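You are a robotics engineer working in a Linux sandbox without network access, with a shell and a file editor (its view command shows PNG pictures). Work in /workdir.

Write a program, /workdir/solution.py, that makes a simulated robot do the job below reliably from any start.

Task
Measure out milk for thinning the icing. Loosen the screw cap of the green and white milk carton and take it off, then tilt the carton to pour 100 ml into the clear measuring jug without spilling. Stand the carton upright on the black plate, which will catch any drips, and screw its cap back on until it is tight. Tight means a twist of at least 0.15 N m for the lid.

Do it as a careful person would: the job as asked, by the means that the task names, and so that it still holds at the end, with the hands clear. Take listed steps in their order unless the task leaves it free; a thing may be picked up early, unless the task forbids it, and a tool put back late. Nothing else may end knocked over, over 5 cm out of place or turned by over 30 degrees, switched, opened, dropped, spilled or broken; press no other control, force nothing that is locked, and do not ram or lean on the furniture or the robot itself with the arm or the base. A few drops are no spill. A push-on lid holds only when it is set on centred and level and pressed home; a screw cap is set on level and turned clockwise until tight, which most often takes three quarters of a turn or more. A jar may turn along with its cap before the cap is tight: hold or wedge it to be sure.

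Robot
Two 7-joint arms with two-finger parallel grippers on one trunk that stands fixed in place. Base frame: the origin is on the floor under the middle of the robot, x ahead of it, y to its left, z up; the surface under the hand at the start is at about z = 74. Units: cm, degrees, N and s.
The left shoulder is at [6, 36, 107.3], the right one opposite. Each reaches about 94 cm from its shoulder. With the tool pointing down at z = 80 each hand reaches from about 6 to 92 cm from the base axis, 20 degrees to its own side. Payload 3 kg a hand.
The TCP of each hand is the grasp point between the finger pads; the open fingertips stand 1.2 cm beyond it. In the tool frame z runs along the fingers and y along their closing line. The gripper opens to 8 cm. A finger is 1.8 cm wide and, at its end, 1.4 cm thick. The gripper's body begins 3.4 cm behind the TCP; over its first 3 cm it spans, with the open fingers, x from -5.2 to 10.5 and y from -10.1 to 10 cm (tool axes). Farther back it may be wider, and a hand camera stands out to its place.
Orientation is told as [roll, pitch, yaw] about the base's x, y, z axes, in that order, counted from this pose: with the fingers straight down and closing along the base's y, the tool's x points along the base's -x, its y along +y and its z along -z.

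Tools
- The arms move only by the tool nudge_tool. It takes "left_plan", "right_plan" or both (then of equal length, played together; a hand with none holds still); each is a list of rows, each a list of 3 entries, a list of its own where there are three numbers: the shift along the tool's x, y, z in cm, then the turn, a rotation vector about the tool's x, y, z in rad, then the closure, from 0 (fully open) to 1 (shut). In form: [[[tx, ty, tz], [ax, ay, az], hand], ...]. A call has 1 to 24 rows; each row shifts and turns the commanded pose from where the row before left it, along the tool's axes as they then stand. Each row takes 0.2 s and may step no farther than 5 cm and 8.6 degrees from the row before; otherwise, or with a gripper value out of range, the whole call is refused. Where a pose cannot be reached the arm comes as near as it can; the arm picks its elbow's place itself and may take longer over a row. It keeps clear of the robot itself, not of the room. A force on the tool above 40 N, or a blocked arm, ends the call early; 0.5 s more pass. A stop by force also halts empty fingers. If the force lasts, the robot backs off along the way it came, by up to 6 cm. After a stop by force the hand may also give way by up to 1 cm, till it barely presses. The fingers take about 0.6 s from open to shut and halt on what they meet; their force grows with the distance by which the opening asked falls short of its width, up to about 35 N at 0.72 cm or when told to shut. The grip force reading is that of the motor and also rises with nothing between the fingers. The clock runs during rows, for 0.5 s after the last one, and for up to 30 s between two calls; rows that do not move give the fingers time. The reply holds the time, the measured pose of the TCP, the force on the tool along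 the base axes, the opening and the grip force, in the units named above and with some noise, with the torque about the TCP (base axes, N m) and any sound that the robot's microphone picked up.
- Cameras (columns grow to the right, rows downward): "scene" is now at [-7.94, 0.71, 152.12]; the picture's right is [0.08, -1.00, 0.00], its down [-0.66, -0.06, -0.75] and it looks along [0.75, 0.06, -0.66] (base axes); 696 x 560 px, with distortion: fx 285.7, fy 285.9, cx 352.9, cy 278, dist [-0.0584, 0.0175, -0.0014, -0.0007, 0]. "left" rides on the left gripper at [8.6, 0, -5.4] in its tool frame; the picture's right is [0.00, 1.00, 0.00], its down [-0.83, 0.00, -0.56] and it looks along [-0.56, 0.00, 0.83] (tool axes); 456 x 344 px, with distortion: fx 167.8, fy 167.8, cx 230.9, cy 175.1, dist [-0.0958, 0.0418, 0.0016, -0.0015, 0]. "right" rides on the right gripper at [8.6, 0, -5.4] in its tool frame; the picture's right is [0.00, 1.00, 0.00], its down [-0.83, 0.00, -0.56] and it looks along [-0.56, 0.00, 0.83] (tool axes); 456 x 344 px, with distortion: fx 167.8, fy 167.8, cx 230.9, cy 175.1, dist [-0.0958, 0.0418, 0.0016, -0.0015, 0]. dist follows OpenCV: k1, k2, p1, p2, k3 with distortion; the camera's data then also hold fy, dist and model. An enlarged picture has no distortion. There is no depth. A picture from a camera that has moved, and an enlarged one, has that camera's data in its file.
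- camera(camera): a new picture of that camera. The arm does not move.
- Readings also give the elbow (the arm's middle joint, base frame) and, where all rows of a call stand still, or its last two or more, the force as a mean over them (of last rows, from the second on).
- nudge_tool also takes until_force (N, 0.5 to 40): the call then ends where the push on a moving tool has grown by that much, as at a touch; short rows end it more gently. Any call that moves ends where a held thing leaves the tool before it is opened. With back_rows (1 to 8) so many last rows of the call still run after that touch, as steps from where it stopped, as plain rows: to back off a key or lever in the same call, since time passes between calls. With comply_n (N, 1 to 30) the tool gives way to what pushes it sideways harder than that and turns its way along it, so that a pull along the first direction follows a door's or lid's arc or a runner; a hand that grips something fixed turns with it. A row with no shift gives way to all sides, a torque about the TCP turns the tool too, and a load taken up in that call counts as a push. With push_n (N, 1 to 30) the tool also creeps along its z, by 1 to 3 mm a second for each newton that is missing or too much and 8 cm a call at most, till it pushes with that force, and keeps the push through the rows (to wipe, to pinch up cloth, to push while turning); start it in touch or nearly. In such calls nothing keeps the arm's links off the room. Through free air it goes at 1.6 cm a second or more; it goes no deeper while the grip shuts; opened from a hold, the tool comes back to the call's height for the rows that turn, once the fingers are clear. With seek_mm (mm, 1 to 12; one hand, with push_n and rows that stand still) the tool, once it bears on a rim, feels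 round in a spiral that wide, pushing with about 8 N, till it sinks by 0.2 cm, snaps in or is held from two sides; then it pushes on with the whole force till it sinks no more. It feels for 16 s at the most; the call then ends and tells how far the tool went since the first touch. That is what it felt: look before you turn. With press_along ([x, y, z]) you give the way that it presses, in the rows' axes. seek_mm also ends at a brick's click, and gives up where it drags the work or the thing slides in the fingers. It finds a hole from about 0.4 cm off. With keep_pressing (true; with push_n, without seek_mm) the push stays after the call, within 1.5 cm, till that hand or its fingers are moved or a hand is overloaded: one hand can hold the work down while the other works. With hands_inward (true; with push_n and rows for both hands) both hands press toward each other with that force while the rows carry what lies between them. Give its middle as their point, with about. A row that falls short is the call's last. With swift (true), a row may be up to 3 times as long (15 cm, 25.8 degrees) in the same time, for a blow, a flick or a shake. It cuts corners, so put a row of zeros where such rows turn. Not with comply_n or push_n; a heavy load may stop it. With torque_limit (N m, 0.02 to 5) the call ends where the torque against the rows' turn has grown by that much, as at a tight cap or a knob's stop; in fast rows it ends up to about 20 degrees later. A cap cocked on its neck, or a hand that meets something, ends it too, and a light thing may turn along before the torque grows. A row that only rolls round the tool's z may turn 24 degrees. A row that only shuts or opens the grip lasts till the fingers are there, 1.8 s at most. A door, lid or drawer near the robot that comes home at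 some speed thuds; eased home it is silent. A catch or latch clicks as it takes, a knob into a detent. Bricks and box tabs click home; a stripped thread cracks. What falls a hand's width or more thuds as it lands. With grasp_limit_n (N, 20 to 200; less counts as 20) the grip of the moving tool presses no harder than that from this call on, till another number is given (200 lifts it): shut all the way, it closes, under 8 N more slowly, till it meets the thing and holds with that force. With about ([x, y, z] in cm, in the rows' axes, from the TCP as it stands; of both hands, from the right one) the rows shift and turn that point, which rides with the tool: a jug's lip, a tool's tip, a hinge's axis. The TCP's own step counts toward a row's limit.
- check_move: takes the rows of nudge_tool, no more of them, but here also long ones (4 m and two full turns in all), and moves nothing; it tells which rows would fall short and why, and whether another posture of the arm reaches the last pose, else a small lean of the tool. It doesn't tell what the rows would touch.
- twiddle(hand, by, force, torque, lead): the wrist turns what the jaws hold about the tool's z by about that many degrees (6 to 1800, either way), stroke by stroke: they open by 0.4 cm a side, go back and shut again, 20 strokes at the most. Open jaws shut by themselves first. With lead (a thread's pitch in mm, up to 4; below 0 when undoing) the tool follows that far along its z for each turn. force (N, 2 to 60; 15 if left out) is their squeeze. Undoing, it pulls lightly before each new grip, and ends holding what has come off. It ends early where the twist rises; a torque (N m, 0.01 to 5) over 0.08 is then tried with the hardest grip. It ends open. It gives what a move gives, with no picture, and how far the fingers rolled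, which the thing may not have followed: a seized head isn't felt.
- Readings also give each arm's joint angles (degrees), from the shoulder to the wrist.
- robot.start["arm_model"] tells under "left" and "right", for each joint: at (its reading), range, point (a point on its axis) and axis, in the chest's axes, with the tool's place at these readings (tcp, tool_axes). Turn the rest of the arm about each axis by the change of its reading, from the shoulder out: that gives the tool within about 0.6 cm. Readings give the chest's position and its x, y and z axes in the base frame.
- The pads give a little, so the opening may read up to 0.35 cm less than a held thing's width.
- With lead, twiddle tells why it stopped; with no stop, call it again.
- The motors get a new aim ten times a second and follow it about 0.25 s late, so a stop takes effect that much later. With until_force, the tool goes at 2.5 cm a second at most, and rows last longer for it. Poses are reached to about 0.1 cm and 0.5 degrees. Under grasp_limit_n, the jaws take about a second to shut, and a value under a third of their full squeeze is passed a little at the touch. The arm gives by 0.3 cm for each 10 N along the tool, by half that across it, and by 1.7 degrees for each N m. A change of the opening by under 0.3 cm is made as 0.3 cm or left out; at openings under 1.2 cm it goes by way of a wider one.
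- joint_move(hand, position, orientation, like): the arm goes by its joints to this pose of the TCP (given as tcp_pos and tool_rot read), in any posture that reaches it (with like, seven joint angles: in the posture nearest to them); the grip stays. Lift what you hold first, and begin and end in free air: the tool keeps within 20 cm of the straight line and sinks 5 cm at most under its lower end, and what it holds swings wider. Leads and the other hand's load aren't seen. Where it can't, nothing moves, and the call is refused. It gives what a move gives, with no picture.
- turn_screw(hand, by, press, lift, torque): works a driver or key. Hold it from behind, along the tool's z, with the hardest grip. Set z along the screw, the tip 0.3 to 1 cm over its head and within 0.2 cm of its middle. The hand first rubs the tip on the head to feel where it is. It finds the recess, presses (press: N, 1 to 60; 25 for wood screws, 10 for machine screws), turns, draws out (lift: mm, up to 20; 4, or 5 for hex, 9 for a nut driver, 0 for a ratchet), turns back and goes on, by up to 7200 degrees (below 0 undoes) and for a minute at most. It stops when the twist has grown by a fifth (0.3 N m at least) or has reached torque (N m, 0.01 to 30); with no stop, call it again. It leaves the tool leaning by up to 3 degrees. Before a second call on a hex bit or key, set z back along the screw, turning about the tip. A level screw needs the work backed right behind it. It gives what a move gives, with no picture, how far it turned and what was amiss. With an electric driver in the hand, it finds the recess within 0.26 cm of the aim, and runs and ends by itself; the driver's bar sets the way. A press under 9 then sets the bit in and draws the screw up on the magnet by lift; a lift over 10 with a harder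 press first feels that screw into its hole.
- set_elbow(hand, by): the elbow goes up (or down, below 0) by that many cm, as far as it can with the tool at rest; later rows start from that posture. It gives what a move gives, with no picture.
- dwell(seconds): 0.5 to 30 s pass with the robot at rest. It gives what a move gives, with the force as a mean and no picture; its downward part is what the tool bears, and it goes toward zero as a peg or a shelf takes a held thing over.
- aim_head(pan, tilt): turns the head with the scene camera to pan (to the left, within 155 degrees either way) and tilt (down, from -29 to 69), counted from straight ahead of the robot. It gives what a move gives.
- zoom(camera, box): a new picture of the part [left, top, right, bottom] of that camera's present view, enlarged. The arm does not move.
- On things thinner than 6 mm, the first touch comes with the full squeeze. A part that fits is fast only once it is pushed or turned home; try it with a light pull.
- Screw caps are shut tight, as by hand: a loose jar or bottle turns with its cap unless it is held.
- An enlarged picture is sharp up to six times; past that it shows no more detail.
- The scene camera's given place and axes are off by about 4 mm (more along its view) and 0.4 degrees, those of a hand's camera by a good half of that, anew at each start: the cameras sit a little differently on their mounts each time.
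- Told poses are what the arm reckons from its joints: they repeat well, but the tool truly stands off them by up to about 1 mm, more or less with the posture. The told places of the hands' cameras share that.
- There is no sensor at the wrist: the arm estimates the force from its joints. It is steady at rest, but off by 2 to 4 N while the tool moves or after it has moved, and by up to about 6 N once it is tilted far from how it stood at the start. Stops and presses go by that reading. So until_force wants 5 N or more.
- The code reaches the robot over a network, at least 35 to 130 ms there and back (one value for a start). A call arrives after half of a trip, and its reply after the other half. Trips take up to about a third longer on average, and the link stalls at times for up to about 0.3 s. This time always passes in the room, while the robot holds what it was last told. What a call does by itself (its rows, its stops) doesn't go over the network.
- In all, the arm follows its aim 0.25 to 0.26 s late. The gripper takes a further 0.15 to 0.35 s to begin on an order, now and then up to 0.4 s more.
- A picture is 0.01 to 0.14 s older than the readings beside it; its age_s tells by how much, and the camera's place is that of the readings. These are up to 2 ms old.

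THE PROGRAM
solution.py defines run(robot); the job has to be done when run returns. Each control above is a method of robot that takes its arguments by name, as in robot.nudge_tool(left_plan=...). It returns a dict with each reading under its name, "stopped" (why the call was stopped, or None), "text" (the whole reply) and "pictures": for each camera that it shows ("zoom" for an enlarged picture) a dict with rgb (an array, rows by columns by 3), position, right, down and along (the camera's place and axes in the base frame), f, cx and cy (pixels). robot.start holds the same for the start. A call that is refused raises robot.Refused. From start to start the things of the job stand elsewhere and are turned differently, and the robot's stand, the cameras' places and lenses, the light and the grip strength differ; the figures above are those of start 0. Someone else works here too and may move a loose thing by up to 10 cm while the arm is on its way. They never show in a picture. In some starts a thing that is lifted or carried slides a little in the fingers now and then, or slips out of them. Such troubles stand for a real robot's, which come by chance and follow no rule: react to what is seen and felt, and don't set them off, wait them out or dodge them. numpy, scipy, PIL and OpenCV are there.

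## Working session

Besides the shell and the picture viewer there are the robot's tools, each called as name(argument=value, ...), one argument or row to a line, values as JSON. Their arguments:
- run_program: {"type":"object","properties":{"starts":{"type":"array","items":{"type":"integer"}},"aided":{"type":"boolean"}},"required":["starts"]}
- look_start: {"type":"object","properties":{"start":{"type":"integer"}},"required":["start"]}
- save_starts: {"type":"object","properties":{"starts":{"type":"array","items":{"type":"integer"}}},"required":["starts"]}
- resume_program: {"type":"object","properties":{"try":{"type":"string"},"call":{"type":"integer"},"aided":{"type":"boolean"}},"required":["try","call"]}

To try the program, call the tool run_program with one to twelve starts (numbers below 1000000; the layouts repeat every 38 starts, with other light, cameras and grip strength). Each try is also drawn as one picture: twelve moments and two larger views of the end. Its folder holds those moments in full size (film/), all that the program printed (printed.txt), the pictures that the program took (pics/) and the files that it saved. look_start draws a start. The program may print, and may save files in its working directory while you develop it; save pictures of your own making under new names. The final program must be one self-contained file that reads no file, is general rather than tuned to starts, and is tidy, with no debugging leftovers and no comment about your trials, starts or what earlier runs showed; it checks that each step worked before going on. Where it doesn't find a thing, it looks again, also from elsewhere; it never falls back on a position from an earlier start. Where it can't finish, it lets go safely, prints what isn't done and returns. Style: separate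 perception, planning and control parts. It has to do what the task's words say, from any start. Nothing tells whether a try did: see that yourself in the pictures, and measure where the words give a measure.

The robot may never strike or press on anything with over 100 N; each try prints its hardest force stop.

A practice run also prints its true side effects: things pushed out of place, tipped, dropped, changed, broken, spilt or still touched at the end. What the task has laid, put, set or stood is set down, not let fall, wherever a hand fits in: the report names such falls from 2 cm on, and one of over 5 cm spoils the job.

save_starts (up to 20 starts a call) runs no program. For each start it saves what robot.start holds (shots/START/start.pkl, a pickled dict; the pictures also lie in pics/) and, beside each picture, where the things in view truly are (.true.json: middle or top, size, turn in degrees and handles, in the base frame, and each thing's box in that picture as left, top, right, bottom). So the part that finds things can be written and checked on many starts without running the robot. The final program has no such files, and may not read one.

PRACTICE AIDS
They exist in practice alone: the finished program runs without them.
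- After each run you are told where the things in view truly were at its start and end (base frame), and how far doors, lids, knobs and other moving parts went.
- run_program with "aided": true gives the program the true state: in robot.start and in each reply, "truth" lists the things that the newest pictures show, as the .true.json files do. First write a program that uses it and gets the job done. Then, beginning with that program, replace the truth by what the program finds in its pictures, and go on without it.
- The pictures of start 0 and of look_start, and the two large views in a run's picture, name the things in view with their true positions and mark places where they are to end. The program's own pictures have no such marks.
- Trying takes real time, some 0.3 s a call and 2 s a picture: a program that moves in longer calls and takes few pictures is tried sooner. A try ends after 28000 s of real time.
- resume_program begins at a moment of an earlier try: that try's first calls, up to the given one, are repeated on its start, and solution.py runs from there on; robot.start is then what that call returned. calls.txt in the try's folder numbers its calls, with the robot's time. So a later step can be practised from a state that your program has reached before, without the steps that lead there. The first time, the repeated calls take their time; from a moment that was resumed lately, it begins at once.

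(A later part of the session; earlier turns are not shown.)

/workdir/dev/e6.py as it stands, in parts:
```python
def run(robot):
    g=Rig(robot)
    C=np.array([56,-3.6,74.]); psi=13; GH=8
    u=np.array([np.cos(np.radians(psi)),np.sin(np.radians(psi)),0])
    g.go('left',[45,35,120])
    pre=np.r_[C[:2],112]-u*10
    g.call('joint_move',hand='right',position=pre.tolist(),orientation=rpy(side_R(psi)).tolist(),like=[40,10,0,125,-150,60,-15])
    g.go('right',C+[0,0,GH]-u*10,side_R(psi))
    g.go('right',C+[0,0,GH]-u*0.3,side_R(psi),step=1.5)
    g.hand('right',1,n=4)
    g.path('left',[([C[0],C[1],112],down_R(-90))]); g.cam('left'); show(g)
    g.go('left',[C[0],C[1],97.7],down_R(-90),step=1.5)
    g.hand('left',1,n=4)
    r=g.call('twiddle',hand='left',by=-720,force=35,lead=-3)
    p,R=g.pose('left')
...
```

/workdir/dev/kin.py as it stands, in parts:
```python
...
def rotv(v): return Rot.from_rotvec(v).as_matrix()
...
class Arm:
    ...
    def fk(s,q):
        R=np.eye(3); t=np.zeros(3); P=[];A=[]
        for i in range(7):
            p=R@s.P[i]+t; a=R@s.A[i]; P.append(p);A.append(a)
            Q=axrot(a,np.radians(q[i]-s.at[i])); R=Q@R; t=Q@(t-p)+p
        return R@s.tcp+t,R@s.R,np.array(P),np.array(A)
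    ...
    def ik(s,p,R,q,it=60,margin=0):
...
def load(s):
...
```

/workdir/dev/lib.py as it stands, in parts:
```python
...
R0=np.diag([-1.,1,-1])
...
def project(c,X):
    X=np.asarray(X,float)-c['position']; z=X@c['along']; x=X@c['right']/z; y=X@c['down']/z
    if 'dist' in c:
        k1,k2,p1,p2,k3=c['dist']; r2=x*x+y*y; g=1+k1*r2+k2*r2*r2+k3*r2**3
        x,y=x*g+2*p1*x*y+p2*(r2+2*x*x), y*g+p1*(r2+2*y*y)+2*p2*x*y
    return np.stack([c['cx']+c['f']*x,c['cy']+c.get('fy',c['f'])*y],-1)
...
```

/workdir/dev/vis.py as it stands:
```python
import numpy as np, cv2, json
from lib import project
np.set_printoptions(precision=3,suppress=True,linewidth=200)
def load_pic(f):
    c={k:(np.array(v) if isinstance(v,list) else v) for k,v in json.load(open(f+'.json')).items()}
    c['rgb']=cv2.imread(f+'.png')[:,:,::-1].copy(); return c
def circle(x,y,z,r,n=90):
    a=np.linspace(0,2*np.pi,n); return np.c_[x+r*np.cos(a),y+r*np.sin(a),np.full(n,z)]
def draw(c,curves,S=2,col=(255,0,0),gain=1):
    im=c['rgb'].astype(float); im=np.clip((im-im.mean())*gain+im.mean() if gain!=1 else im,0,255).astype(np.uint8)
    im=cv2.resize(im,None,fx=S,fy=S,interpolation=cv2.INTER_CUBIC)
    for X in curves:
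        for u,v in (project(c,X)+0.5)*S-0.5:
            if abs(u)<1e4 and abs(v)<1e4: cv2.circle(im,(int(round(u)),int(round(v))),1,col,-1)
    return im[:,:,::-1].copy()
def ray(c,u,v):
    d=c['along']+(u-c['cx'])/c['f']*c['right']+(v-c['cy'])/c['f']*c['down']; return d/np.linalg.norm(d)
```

View /workdir/tmp/a.png

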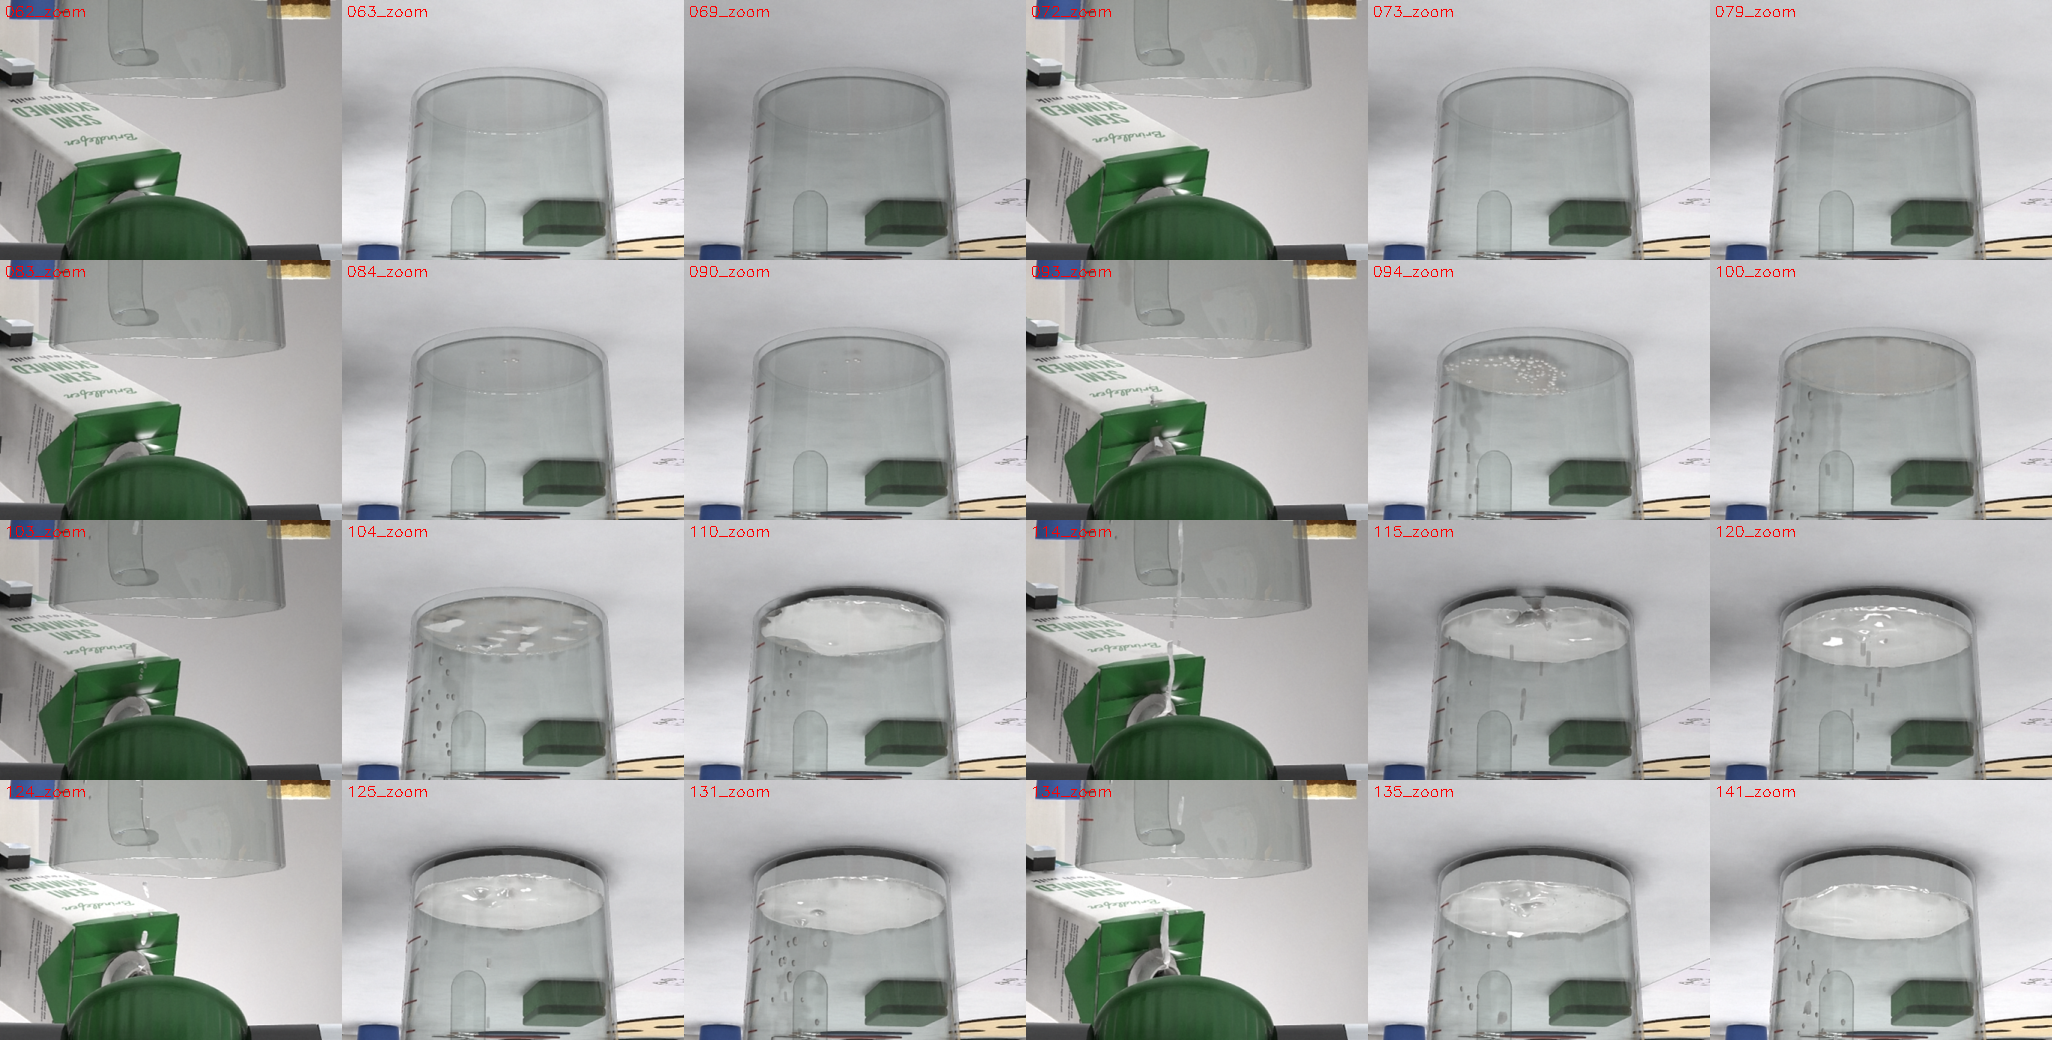

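```bash
cd /workdir; cat > dev/k2.py <<'EOF'
from kin import *
import re
np.set_printoptions(precision=1,suppress=True,linewidth=200)
d,T=load(0); R0=np.diag([-1.,1,-1])
def parse(f,h):
    out=[]
    for l in open(f):
        m=re.match(r'(\w+) t ([\d.]+) '+h+r' (\[.*?\]) (\[.*?\]) q (\[.*?\])',l)
        if m: out.append((m[1],np.array(eval(m[3])),Rot.from_euler('xyz',eval(m[4]),degrees=True).as_matrix()@R0,np.array(eval(m[5]))))
    return out
def follow(A,q,p0,Ra,p1,Rb,n=15):
    w=Rot.from_matrix(Ra.T@Rb).as_rotvec()
    for i in range(1,n+1): q,ok=A.ik(p0+(p1-p0)*i/n,Ra@rotv(w*i/n),q)
    return q
for f,h in (('009','right'),('009','left'),('008','left'),('008','right')):
    A=Arm(d,h); L=parse(f'/workdir/runs/{f}_start0/printed.txt',h)[:12]
    print(f,h)
    for a,b in zip(L,L[1:]):
        if np.linalg.norm(a[1]-b[1])<6: continue
        print(b[0],follow(A,a[3],a[1],a[2],b[1],b[2]),b[3],'fk err',np.linalg.norm(A.fk(b[3])[0]-b[1]).round(2))
EOF
cd dev; python3 k2.py
```

```text
009 right
nudge_tool [  44.4   33.5    6.1  147.1 -143.5   92.5   -2.4] [  45.1   33.6    5.6  147.  -143.2   92.5   -2.1] fk err 0.06
nudge_tool [  41.1   37.5    1.1  133.2 -150.6   82.2   -5.1] [  41.4   37.6    0.8  133.2 -150.6   82.3   -5. ] fk err 0.05
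nudge_tool [  40.4    8.2   -0.   141.1 -148.8   63.1  -15.4] [  40.1    8.2    0.3  141.2 -148.8   63.   -15.5] fk err 0.07
nudge_tool [  35.     8.9   -5.1  142.1 -121.4   73.2  -23.9] [  34.2    8.8   -4.2  142.2 -121.4   73.4  -23.8] fk err 0.11
nudge_tool [  31.8    3.    -8.1  151.5 -128.3   73.1  -47.2] [  31.3    3.    -7.6  151.6 -128.1   73.2  -47.3] fk err 0.07
009 left
nudge_tool [ 24.6  14.9  15.9  92.1  -4.5  73.5 -49.1] [ 24.3  15.   16.2  92.   -4.6  73.6 -49. ] fk err 0.06
nudge_tool [ 24.5  21.4  15.3 104.8  -6.4  54.8 -47.1] [ 24.2  21.3  15.6 104.8  -6.6  54.7 -47. ] fk err 0.13
nudge_tool [ 32.4 -11.6  -6.5 127.4  -1.5  64.1  27. ] [ 31.6 -11.6  -5.7 127.5  -1.3  64.1  26.9] fk err 0.05
nudge_tool [  45.2   17.   -19.4  131.8  105.5   44.4 -139. ] [  53.2   18.   -27.7  132.   106.4   46.6 -138.3] fk err 0.07
008 left
nudge_tool [23.1 29.  15.8 71.7 -7.8 80.4 38.3] [23.3 28.9 15.4 71.7 -7.6 80.4 38.2] fk err 0.05
nudge_tool [  7.9 -19.    5.4 127.2   1.9  71.7  12.3] [  8.2 -19.1   5.1 127.2   1.9  71.7  12.4] fk err 0.04
nudge_tool [-50.1 -12.2  96.8 161.4  11.1 -33.   10.7] [-34.1 -57.8  88.1 147.6 134.4  25.4 -78.3] fk err 0.03
nudge_tool [-66.5 -50.8 113.2 148.2 122.7  23.1 -62.2] [-66.4 -51.1 113.2 148.3 122.7  23.3 -61.9] fk err 0.08
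nudge_tool [-60.2 -40.8  66.4 135.4  39.9  69.1 -16.9] [-60.8 -41.6  66.7 135.4  40.8  69.6 -17.5] fk err 0.04
nudge_tool [-103.9  -50.3  124.8  121.5   63.6   45.   -21.5] [-103.4  -50.9  124.3  121.4   64.3   45.4  -21.7] fk err 0.04
008 right
nudge_tool [   3.4   -1.8    6.2  150.9 -125.3    1.6  119. ] [-56.6  -8.6  81.2 170.1   5.3 -19.2  14.6] fk err 0.04
```

```bash
cd /workdir; cat > dev/f3.py <<'EOF'
from vis import *
import glob
from scipy.ndimage import map_coordinates
from scipy.optimize import minimize
import matplotlib; matplotlib.use('Agg'); import matplotlib.pyplot as plt
fs=[f'/workdir/runs/011_start0/pics/{n}_zoom' for n in '063 094 100 104 110 115 120 125 131 135 141'.split()]
def logi(c): return np.log(cv2.GaussianBlur(c['rgb'].astype(np.float32).mean(2),(0,0),0.7)+2)
def samp(c,I,X):
    uv=project(c,X); return map_coordinates(I,[uv[...,1],uv[...,0]],order=1,mode='nearest')
def arc(c,p,h,r,a):
    a0=np.arctan2(*(c['position'][:2]-p[:2])[::-1]); a=a0+np.radians(a)
    h,r,a=np.broadcast_arrays(h,r,a)
    return np.stack([p[0]+r*np.cos(a),p[1]+r*np.sin(a),p[2]+h],-1)
c=load_pic(fs[0]); I=logi(c)
def sc(p):
    a=np.linspace(-75,75,60); s=(samp(c,I,arc(c,p,0.2,4.93,a))-samp(c,I,arc(c,p,0.34,4.83,a))).mean()
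    h=np.linspace(.6,5,20)[:,None]; a=np.array([-83,83.])
    s+=0.7*(samp(c,I,arc(c,p,h,5.155+.06*h+.08,a))-samp(c,I,arc(c,p,h,4.88+.06*h-.1,a))).mean()
    return -s
best=min((minimize(sc,[60.9+dx,-20.75,74+dz],method='Nelder-Mead',options=dict(initial_simplex=np.array([60.9+dx,-20.75,74+dz])+np.r_[np.zeros((1,3)),np.eye(3)*.1])) for dx in(-.3,0,.3) for dz in(-.3,0,.3)),key=lambda r:r.fun)
p=best.x; print(p,best.fun)
fig,ax=plt.subplots(1,3,figsize=(20,7))
h=np.arange(-0.8,2.6,0.02)[:,None]
for k,f in enumerate(fs):
    c=load_pic(f); I=logi(c); r=4.88+.06*h
    n=samp(c,I,arc(c,p,h+.28,r,np.linspace(-50,50,60))).mean(1); fa=samp(c,I,arc(c,p,h+.28,r,180+np.linspace(-50,50,60))).mean(1)
    ax[0].plot(h,n-n[0]+k*.1,label=f[-8:]); ax[1].plot(h,fa-fa[-1]+k*.1)
ax[0].legend(); ax[0].grid(); ax[1].grid()
c=load_pic(fs[-1]); ax[2].imshow(draw(c,[circle(p[0],p[1],p[2]+.28,4.88),circle(p[0],p[1],p[2]+.28+1.35,4.96)])[100:480,150:760,::-1])
plt.tight_layout(); plt.savefig('/workdir/tmp/a.png',dpi=90)
EOF
cd dev; python3 f3.py
```

```text
Traceback (most recent call last):
  File "/workdir/dev/f3.py", line 5, in <module>
    import matplotlib; matplotlib.use('Agg'); import matplotlib.pyplot as plt
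    ^^^^^^^^^^^^^^^^^
ModuleNotFoundError: No module named 'matplotlib'
```

```bash
cd /workdir; ls; ls dev runs; cat dev/lib.py
```

```text
dev
pics
runs
shots
solution.py
start0
tmp
dev:
e1.py
e2.py
e3.py
e4.py
e5.py
e6.py
e7.py
e8.py
f1.py
f2.py
f3.py
k1.py
k2.py
kin.py
lib.py
mont.py
vis.py

runs:
003_start0
004_start0
005_start0
006_start0
007_start0
008_start0
009_start0
010_start0
011_start0
import numpy as np, cv2, pickle, time
from scipy.spatial.transform import Rotation as Rot
np.set_printoptions(precision=2,suppress=True,linewidth=200)
R0=np.diag([-1.,1,-1])
def rotv(v): return Rot.from_rotvec(np.asarray(v,float)).as_matrix()
def rz(d): return rotv([0,0,np.radians(d)])
def side_R(psi,pitch=0,roll=0):
    c,s=np.cos(np.radians(psi)),np.sin(np.radians(psi))
    z=np.array([c,s,0]);x=np.array([0,0,1.]);y=np.cross(z,x)
    return rotv(z*np.radians(roll))@np.c_[x,y,z]@rotv([0,np.radians(-pitch),0])
def down_R(yaw): return rz(yaw)@R0
def rpy(R):
    import warnings
    with warnings.catch_warnings():
        warnings.simplefilter('ignore')
        return Rot.from_matrix(R@R0.T).as_euler('xyz',degrees=True)
class Rig:
    def __init__(s,robot):
        s.robot=robot; s.r=dict(robot.start); s.grip={h:(0.0 if s.r[h+'_opening']>7.9 else 1.0) for h in('left','right')}
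    def call(s,name,show=True,**kw):
        r=getattr(s.robot,name)(**kw); s.r.update(r); s.last=r
        if show and 'left_tcp_pos' in r:
            hs=[h for h in('left','right') if h+'_plan' in kw or kw.get('hand')==h] or ['left','right']
            for h in hs:
                print(name,'t',r['time_s'],h,r[h+'_tcp_pos'],r[h+'_tool_rot'],'q',r[h+'_joint angles'],'F',r.get(h+'_mean force',r[h+'_ft_force']),'M',r[h+'_moment'],'o',r[h+'_opening'],r[h+'_grip_force'],r['stopped'] or '')
            ex=[l for l in r['text'].split('\n') if not l.startswith(('left_','right_','chest','head','time_s','left joints','right joints'))]
            if ex: print('   >>',ex)
        return r
    def pose(s,h):
        return np.array(s.r[h+'_tcp_pos']),Rot.from_euler('xyz',s.r[h+'_tool_rot'],degrees=True).as_matrix()@R0
    def rows(s,h,poses,step=3.0,turn=6.0):
        p,R=s.pose(h); rows=[]
        for p1,R1 in poses:
            p1=p if p1 is None else np.array(p1,float); R1=R if R1 is None else R1
            w=Rot.from_matrix(R.T@R1).as_rotvec()
            n=max(1,int(np.ceil(max(np.linalg.norm(p1-p)/step,np.degrees(np.linalg.norm(w))/turn))))
            for i in range(n):
                rows.append([((R@rotv(w*i/n)).T@(p1-p)/n).tolist(),(w/n).tolist(),s.grip[h]])
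            p,R=p1,R1
        return rows
    def path(s,h,poses,step=3.0,turn=6.0,**kw):
        rows=s.rows(h,poses,step,turn)
        for i in range(0,len(rows),24):
            r=s.call('nudge_tool',**{h+'_plan':rows[i:i+24]},**kw)
            if r['stopped']: break
        return r
    def go(s,h,p=None,R=None,**kw): return s.path(h,[(p,R)],**kw)
    def hand(s,h,c,n=2,**kw):
        s.grip[h]=c
        return s.call('nudge_tool',**{h+'_plan':[[[0,0,0],[0,0,0],c]]*n},**kw)
    def cam(s,c): return s.call('camera',camera=c)['pictures'][c]
    def truth(s): return {t['name']:t for t in s.r['truth']}
def project(c,X):
    X=np.asarray(X,float)-c['position']; z=X@c['along']; x=X@c['right']/z; y=X@c['down']/z
    if 'dist' in c:
        k1,k2,p1,p2,k3=c['dist']; r2=x*x+y*y; g=1+k1*r2+k2*r2*r2+k3*r2**3
        x,y=x*g+2*p1*x*y+p2*(r2+2*x*x), y*g+p1*(r2+2*y*y)+2*p2*x*y
    return np.stack([c['cx']+c['f']*x,c['cy']+c.get('fy',c['f'])*y],-1)
CAM_P=np.array([8.6,0,-5.4]); CAM_R=np.array([[0,1,0],[-.827,0,-.562],[-.562,0,.827]]).T
def hand_cam(rig,h):
    p,R=rig.pose(h); c=dict(rig.robot.start['pictures'][h]) if h in rig.robot.start.get('pictures',{}) else dict(f=167.8,cx=228,cy=172)
    A=R@CAM_R; c.update(position=p+R@CAM_P,right=A[:,0],down=A[:,1],along=A[:,2]); return c
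def zoom_at(rig,name,c,X,half):
    u,v=project(c,X); W,H=(696,560) if name=='scene' else (456,344)
    hw=half; hh=half*H/W
    box=[int(max(0,u-hw)),int(max(0,v-hh)),int(min(W,u+hw)),int(min(H,v+hh))]
    return rig.call('zoom',camera=name,box=box)['pictures']['zoom']
def show(g):
    T=g.truth(); print('  TRUTH',[(k,[b for a,b in T[k].items() if a not in('name','size','box','handles')]) for k in T if k in('milk carton','lid') or 'milk' in k], {k:v for k,v in T.get('measuring jug',{}).items() if k not in('name','size','box','handles','yaw','tilt','foot_top_z')})
def look_R(cam_pos,target,off=20):
    """tool pose (x down) whose camera sees target 'off' degrees above the image centre row"""
    d=np.array(target,float)-cam_pos; yaw=np.degrees(np.arctan2(d[1],d[0])); el=np.degrees(np.arctan2(d[2],np.hypot(*d[:2])))
    pitch=90+el-34.2+off
    R=rz(yaw)@rotv([0,-np.radians(pitch),0])@R0
    return np.array(cam_pos)-R@CAM_P,R
```

```bash
cd /workdir; cat dev/kin.py; echo ------; cat dev/vis.py; echo ------; cat dev/mont.py; echo ------; cat dev/f3.py; echo -----; cat dev/e8.py
```

```text
import numpy as np, pickle, json
from scipy.spatial.transform import Rotation as Rot
def rotv(v): return Rot.from_rotvec(v).as_matrix()
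def axrot(a,t):
    x,y,z=a; c,s=np.cos(t),np.sin(t); C=1-c
    return np.array([[c+x*x*C,x*y*C-z*s,x*z*C+y*s],[y*x*C+z*s,c+y*y*C,y*z*C-x*s],[z*x*C-y*s,z*y*C+x*s,c+z*z*C]])
class Arm:
    def __init__(s,start,side):
        m=start['arm_model'][side]; o=np.array(start['chest position'])
        s.at=np.array(m['at']); s.lim=np.array(m['range']); s.P=np.array(m['point'])+o
        s.A=np.array(m['axis']); s.A/=np.linalg.norm(s.A,axis=1)[:,None]
        s.tcp=np.array(m['tcp'])+o; s.R=Rot.from_matrix(np.array(m['tool_axes']).T).as_matrix()
    def fk(s,q):
        R=np.eye(3); t=np.zeros(3); P=[];A=[]
        for i in range(7):
            p=R@s.P[i]+t; a=R@s.A[i]; P.append(p);A.append(a)
            Q=axrot(a,np.radians(q[i]-s.at[i])); R=Q@R; t=Q@(t-p)+p
        return R@s.tcp+t,R@s.R,np.array(P),np.array(A)
    def jac(s,p,P,A): return np.vstack([np.cross(A,p-P).T/30,A.T])
    def ik(s,p,R,q,it=60,margin=0):
        q=np.array(q,float)
        for k in range(it):
            pp,RR,P,A=s.fk(q)
            e=np.r_[(p-pp)/30,Rot.from_matrix(R@RR.T).as_rotvec()]
            if np.linalg.norm(e)<3e-4: return q,True
            J=s.jac(pp,P,A)
            d=J.T@np.linalg.solve(J@J.T+1e-3*np.eye(6),e)
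            d*=min(1,0.4/np.abs(d).max())
            q=np.clip(q+np.degrees(d),s.lim[:,0]+margin,s.lim[:,1]-margin)
        return q,False
def side_R(psi,pitch=0,roll=0):
    c,s=np.cos(np.radians(psi)),np.sin(np.radians(psi))
    z=np.array([c,s,0]);x=np.array([0,0,1.]);y=np.cross(z,x)
    R=np.c_[x,y,z]
    return R@axrot([0,1,0],np.radians(-pitch))@axrot([0,0,1],np.radians(roll))
def load(s):
    d=pickle.load(open(f'/workdir/shots/{s}/start.pkl','rb'))
    T={}
    for c in ('scene','left','right'):
        for th in json.load(open(f'/workdir/shots/{s}/pics/000_{c}.true.json'))['things']:
            if th['name']=='side plate' and 'side plate' in T and T['side plate']['centre'][1]<th['centre'][1]: continue
            T[th['name']]=th
    return d,T
------
import numpy as np, cv2, json
from lib import project
np.set_printoptions(precision=3,suppress=True,linewidth=200)
def load_pic(f):
    c={k:(np.array(v) if isinstance(v,list) else v) for k,v in json.load(open(f+'.json')).items()}
    c['rgb']=cv2.imread(f+'.png')[:,:,::-1].copy(); return c
def circle(x,y,z,r,n=90):
    a=np.linspace(0,2*np.pi,n); return np.c_[x+r*np.cos(a),y+r*np.sin(a),np.full(n,z)]
def draw(c,curves,S=2,col=(255,0,0),gain=1):
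    im=c['rgb'].astype(float); im=np.clip((im-im.mean())*gain+im.mean() if gain!=1 else im,0,255).astype(np.uint8)
    im=cv2.resize(im,None,fx=S,fy=S,interpolation=cv2.INTER_CUBIC)
    for X in curves:
        for u,v in (project(c,X)+0.5)*S-0.5:
            if abs(u)<1e4 and abs(v)<1e4: cv2.circle(im,(int(round(u)),int(round(v))),1,col,-1)
    return im[:,:,::-1].copy()
def ray(c,u,v):
    d=c['along']+(u-c['cx'])/c['f']*c['right']+(v-c['cy'])/c['f']*c['down']; return d/np.linalg.norm(d)
------
import sys, cv2, numpy as np, glob
# usage: mont.py out cols height files...
out,cols,H=sys.argv[1],int(sys.argv[2]),int(sys.argv[3]); ims=[]
for f in sys.argv[4:]:
    im=cv2.imread(f); s=H/im.shape[0]; im=cv2.resize(im,None,fx=s,fy=s,interpolation=cv2.INTER_AREA if s<1 else cv2.INTER_CUBIC)
    cv2.putText(im,f.split('/')[-1][:-4],(4,16),0,0.5,(0,0,255),1); ims.append(im)
W=max(i.shape[1] for i in ims)
def pad(x):
    o=np.zeros((H,W,3),np.uint8); o[:min(H,x.shape[0]),:x.shape[1]]=x[:H]; return o
ims=[pad(i) for i in ims]
while len(ims)%cols: ims.append(np.zeros((H,W,3),np.uint8))
cv2.imwrite(out,np.vstack([np.hstack(ims[i:i+cols]) for i in range(0,len(ims),cols)]))
------
from vis import *
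import glob
from scipy.ndimage import map_coordinates
from scipy.optimize import minimize
import matplotlib; matplotlib.use('Agg'); import matplotlib.pyplot as plt
fs=[f'/workdir/runs/011_start0/pics/{n}_zoom' for n in '063 094 100 104 110 115 120 125 131 135 141'.split()]
def logi(c): return np.log(cv2.GaussianBlur(c['rgb'].astype(np.float32).mean(2),(0,0),0.7)+2)
def samp(c,I,X):
    uv=project(c,X); return map_coordinates(I,[uv[...,1],uv[...,0]],order=1,mode='nearest')
def arc(c,p,h,r,a):
    a0=np.arctan2(*(c['position'][:2]-p[:2])[::-1]); a=a0+np.radians(a)
    h,r,a=np.broadcast_arrays(h,r,a)
    return np.stack([p[0]+r*np.cos(a),p[1]+r*np.sin(a),p[2]+h],-1)
c=load_pic(fs[0]); I=logi(c)
def sc(p):
    a=np.linspace(-75,75,60); s=(samp(c,I,arc(c,p,0.2,4.93,a))-samp(c,I,arc(c,p,0.34,4.83,a))).mean()
    h=np.linspace(.6,5,20)[:,None]; a=np.array([-83,83.])
    s+=0.7*(samp(c,I,arc(c,p,h,5.155+.06*h+.08,a))-samp(c,I,arc(c,p,h,4.88+.06*h-.1,a))).mean()
    return -s
best=min((minimize(sc,[60.9+dx,-20.75,74+dz],method='Nelder-Mead',options=dict(initial_simplex=np.array([60.9+dx,-20.75,74+dz])+np.r_[np.zeros((1,3)),np.eye(3)*.1])) for dx in(-.3,0,.3) for dz in(-.3,0,.3)),key=lambda r:r.fun)
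p=best.x; print(p,best.fun)
fig,ax=plt.subplots(1,3,figsize=(20,7))
h=np.arange(-0.8,2.6,0.02)[:,None]
for k,f in enumerate(fs):
    c=load_pic(f); I=logi(c); r=4.88+.06*h
    n=samp(c,I,arc(c,p,h+.28,r,np.linspace(-50,50,60))).mean(1); fa=samp(c,I,arc(c,p,h+.28,r,180+np.linspace(-50,50,60))).mean(1)
    ax[0].plot(h,n-n[0]+k*.1,label=f[-8:]); ax[1].plot(h,fa-fa[-1]+k*.1)
ax[0].legend(); ax[0].grid(); ax[1].grid()
c=load_pic(fs[-1]); ax[2].imshow(draw(c,[circle(p[0],p[1],p[2]+.28,4.88),circle(p[0],p[1],p[2]+.28+1.35,4.96)])[100:480,150:760,::-1])
plt.tight_layout(); plt.savefig('/workdir/tmp/a.png',dpi=90)
-----
def run(robot):
    g=Rig(robot); g.grip={'left':1,'right':1}
    J=np.array([60.9,-20.75,74.])
    psi=-25; L=np.array([15.4,-1.1,1.2])
    d=np.array([np.cos(np.radians(psi+90)),np.sin(np.radians(psi+90)),0])
    def pp(th):
        R=side_R(psi,0,-th); z=np.interp(th,[0,20,40,60,70,80,90],[115.5,115,108.5,99.5,96.5,94.3,92.7])
        return np.r_[(J-d*0.5)[:2],z]-R@L,R
    g.path('right',[pp(0)],step=2,turn=4); show(g)
    cp=np.array([52,14,86.]); p,R=look_R(cp,J+[0,0,2],15); g.path('left',[(p+[0,0,8],R),(p,R)])
    c=g.cam('left'); show(g)
    zoom_at(g,'left',c,J+[0,0,2],40)
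    for a in ((4,30),(32,50),(52,76)):
        g.path('right',[pp(t) for t in range(*a,4)],step=2,turn=4); show(g)
    g.path('right',[pp(75)],step=2,turn=0.7)
    zoom_at(g,'left',c,J+[0,0,17],40)
    for th in (76,77,78,79,80,81,82,83):
        g.path('right',[pp(th)],step=2,turn=0.5); g.call('dwell',seconds=1,show=False); a=g.r['right_mean force'][2]
        zoom_at(g,'left',c,J+[0,0,17],40)
        zoom_at(g,'left',c,J+[0,0,2],40)
        fz=[a]
        for k in range(4): g.call('dwell',seconds=1,show=False); fz.append(g.r['right_mean force'][2])
        print('   th',th,'Fz',fz)
        zoom_at(g,'left',c,J+[0,0,2],40)
    show(g)
    print('end')
```

```bash
cd /workdir; ls runs/011_start0/pics | head -80 | tr '\n' ' '; cd dev; cat > plot.py <<'E'
import numpy as np, cv2
COL=[(0,0,0),(255,0,0),(0,140,0),(0,0,255),(200,120,0),(200,0,200),(0,160,200),(120,120,120),(90,0,160),(0,90,160),(160,200,0),(60,60,200)]
def plot(curves,W=700,H=600,xg=None,yg=None,labels=None,dots=False):
    im=np.full((H,W,3),255,np.uint8)
    xs=np.concatenate([np.ravel(c[0]) for c in curves]); ys=np.concatenate([np.ravel(c[1]) for c in curves])
    x0,x1,y0,y1=np.nanmin(xs),np.nanmax(xs),np.nanmin(ys),np.nanmax(ys)
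    fx=lambda x:(50+(np.asarray(x)-x0)/(x1-x0+1e-9)*(W-60)); fy=lambda y:(H-25-(np.asarray(y)-y0)/(y1-y0+1e-9)*(H-35))
    def nice(d):
        e=10**np.floor(np.log10(d/8+1e-12)); return min([e,2*e,5*e,10*e],key=lambda v:abs(v-d/8))
    xg=xg or nice(x1-x0); yg=yg or nice(y1-y0)
    for x in np.arange(np.ceil(x0/xg)*xg,x1,xg):
        cv2.line(im,(int(fx(x)),0),(int(fx(x)),H-25),(225,225,225)); cv2.putText(im,'%g'%round(x,4),(int(fx(x))-10,H-8),0,0.4,(0,0,0))
    for y in np.arange(np.ceil(y0/yg)*yg,y1,yg):
        cv2.line(im,(50,int(fy(y))),(W,int(fy(y))),(225,225,225)); cv2.putText(im,'%g'%round(y,4),(2,int(fy(y))+4),0,0.4,(0,0,0))
    for k,c in enumerate(curves):
        P=np.c_[fx(np.ravel(c[0])),fy(np.ravel(c[1]))]; P=P[np.isfinite(P).all(1)].astype(np.int32)
        if dots:
            for p in P: cv2.circle(im,tuple(map(int,p)),3,COL[k%len(COL)],-1)
        else: cv2.polylines(im,[P],False,COL[k%len(COL)],1,cv2.LINE_AA)
        if labels: cv2.putText(im,str(labels[k]),(W-120,15+14*k),0,0.45,COL[k%len(COL)])
    return im
E
python3 - <<'E'
import re
s=open('f3.py').read()
s=s.replace("import matplotlib; matplotlib.use('Agg'); import matplotlib.pyplot as plt","from plot import plot")
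s=s[:s.index('fig,ax=')]+'''
h=np.arange(-0.8,2.6,0.02)[:,None]; A=[];B=[]
for k,f in enumerate(fs):
    c=load_pic(f); I=logi(c); r=4.88+.06*h
    n=samp(c,I,arc(c,p,h+.28,r,np.linspace(-50,50,60))).mean(1); fa=samp(c,I,arc(c,p,h+.28,r,180+np.linspace(-50,50,60))).mean(1)
    A.append((h,n-n[0]+k*.1)); B.append((h,fa-fa[-1]+k*.1))
c=load_pic(fs[-1]); im=draw(c,[circle(p[0],p[1],p[2]+.28,4.88),circle(p[0],p[1],p[2]+.28+1.35,4.96)])
im=cv2.resize(im,(800,600))
cv2.imwrite('/workdir/tmp/a.png',np.hstack([plot(A,600),plot(B,600),im]))
'''
open('f3.py','w').write(s)
E
python3 f3.py
```

```text
051_left.json 051_left.png 052_zoom.json 052_zoom.png 058_zoom.json 058_zoom.png 062_zoom.json 062_zoom.png 063_zoom.json 063_zoom.png 069_zoom.json 069_zoom.png 072_zoom.json 072_zoom.png 073_zoom.json 073_zoom.png 079_zoom.json 079_zoom.png 083_zoom.json 083_zoom.png 084_zoom.json 084_zoom.png 090_zoom.json 090_zoom.png 093_zoom.json 093_zoom.png 094_zoom.json 094_zoom.png 100_zoom.json 100_zoom.png 103_zoom.json 103_zoom.png 104_zoom.json 104_zoom.png 110_zoom.json 110_zoom.png 114_zoom.json 114_zoom.png 115_zoom.json 115_zoom.png 120_zoom.json 120_zoom.png 124_zoom.json 124_zoom.png 125_zoom.json 125_zoom.png 131_zoom.json 131_zoom.png 134_zoom.json 134_zoom.png 135_zoom.json 135_zoom.png 141_zoom.json 141_zoom.png [ 60.887 -21.679  74.116] -0.6440114974975586
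```

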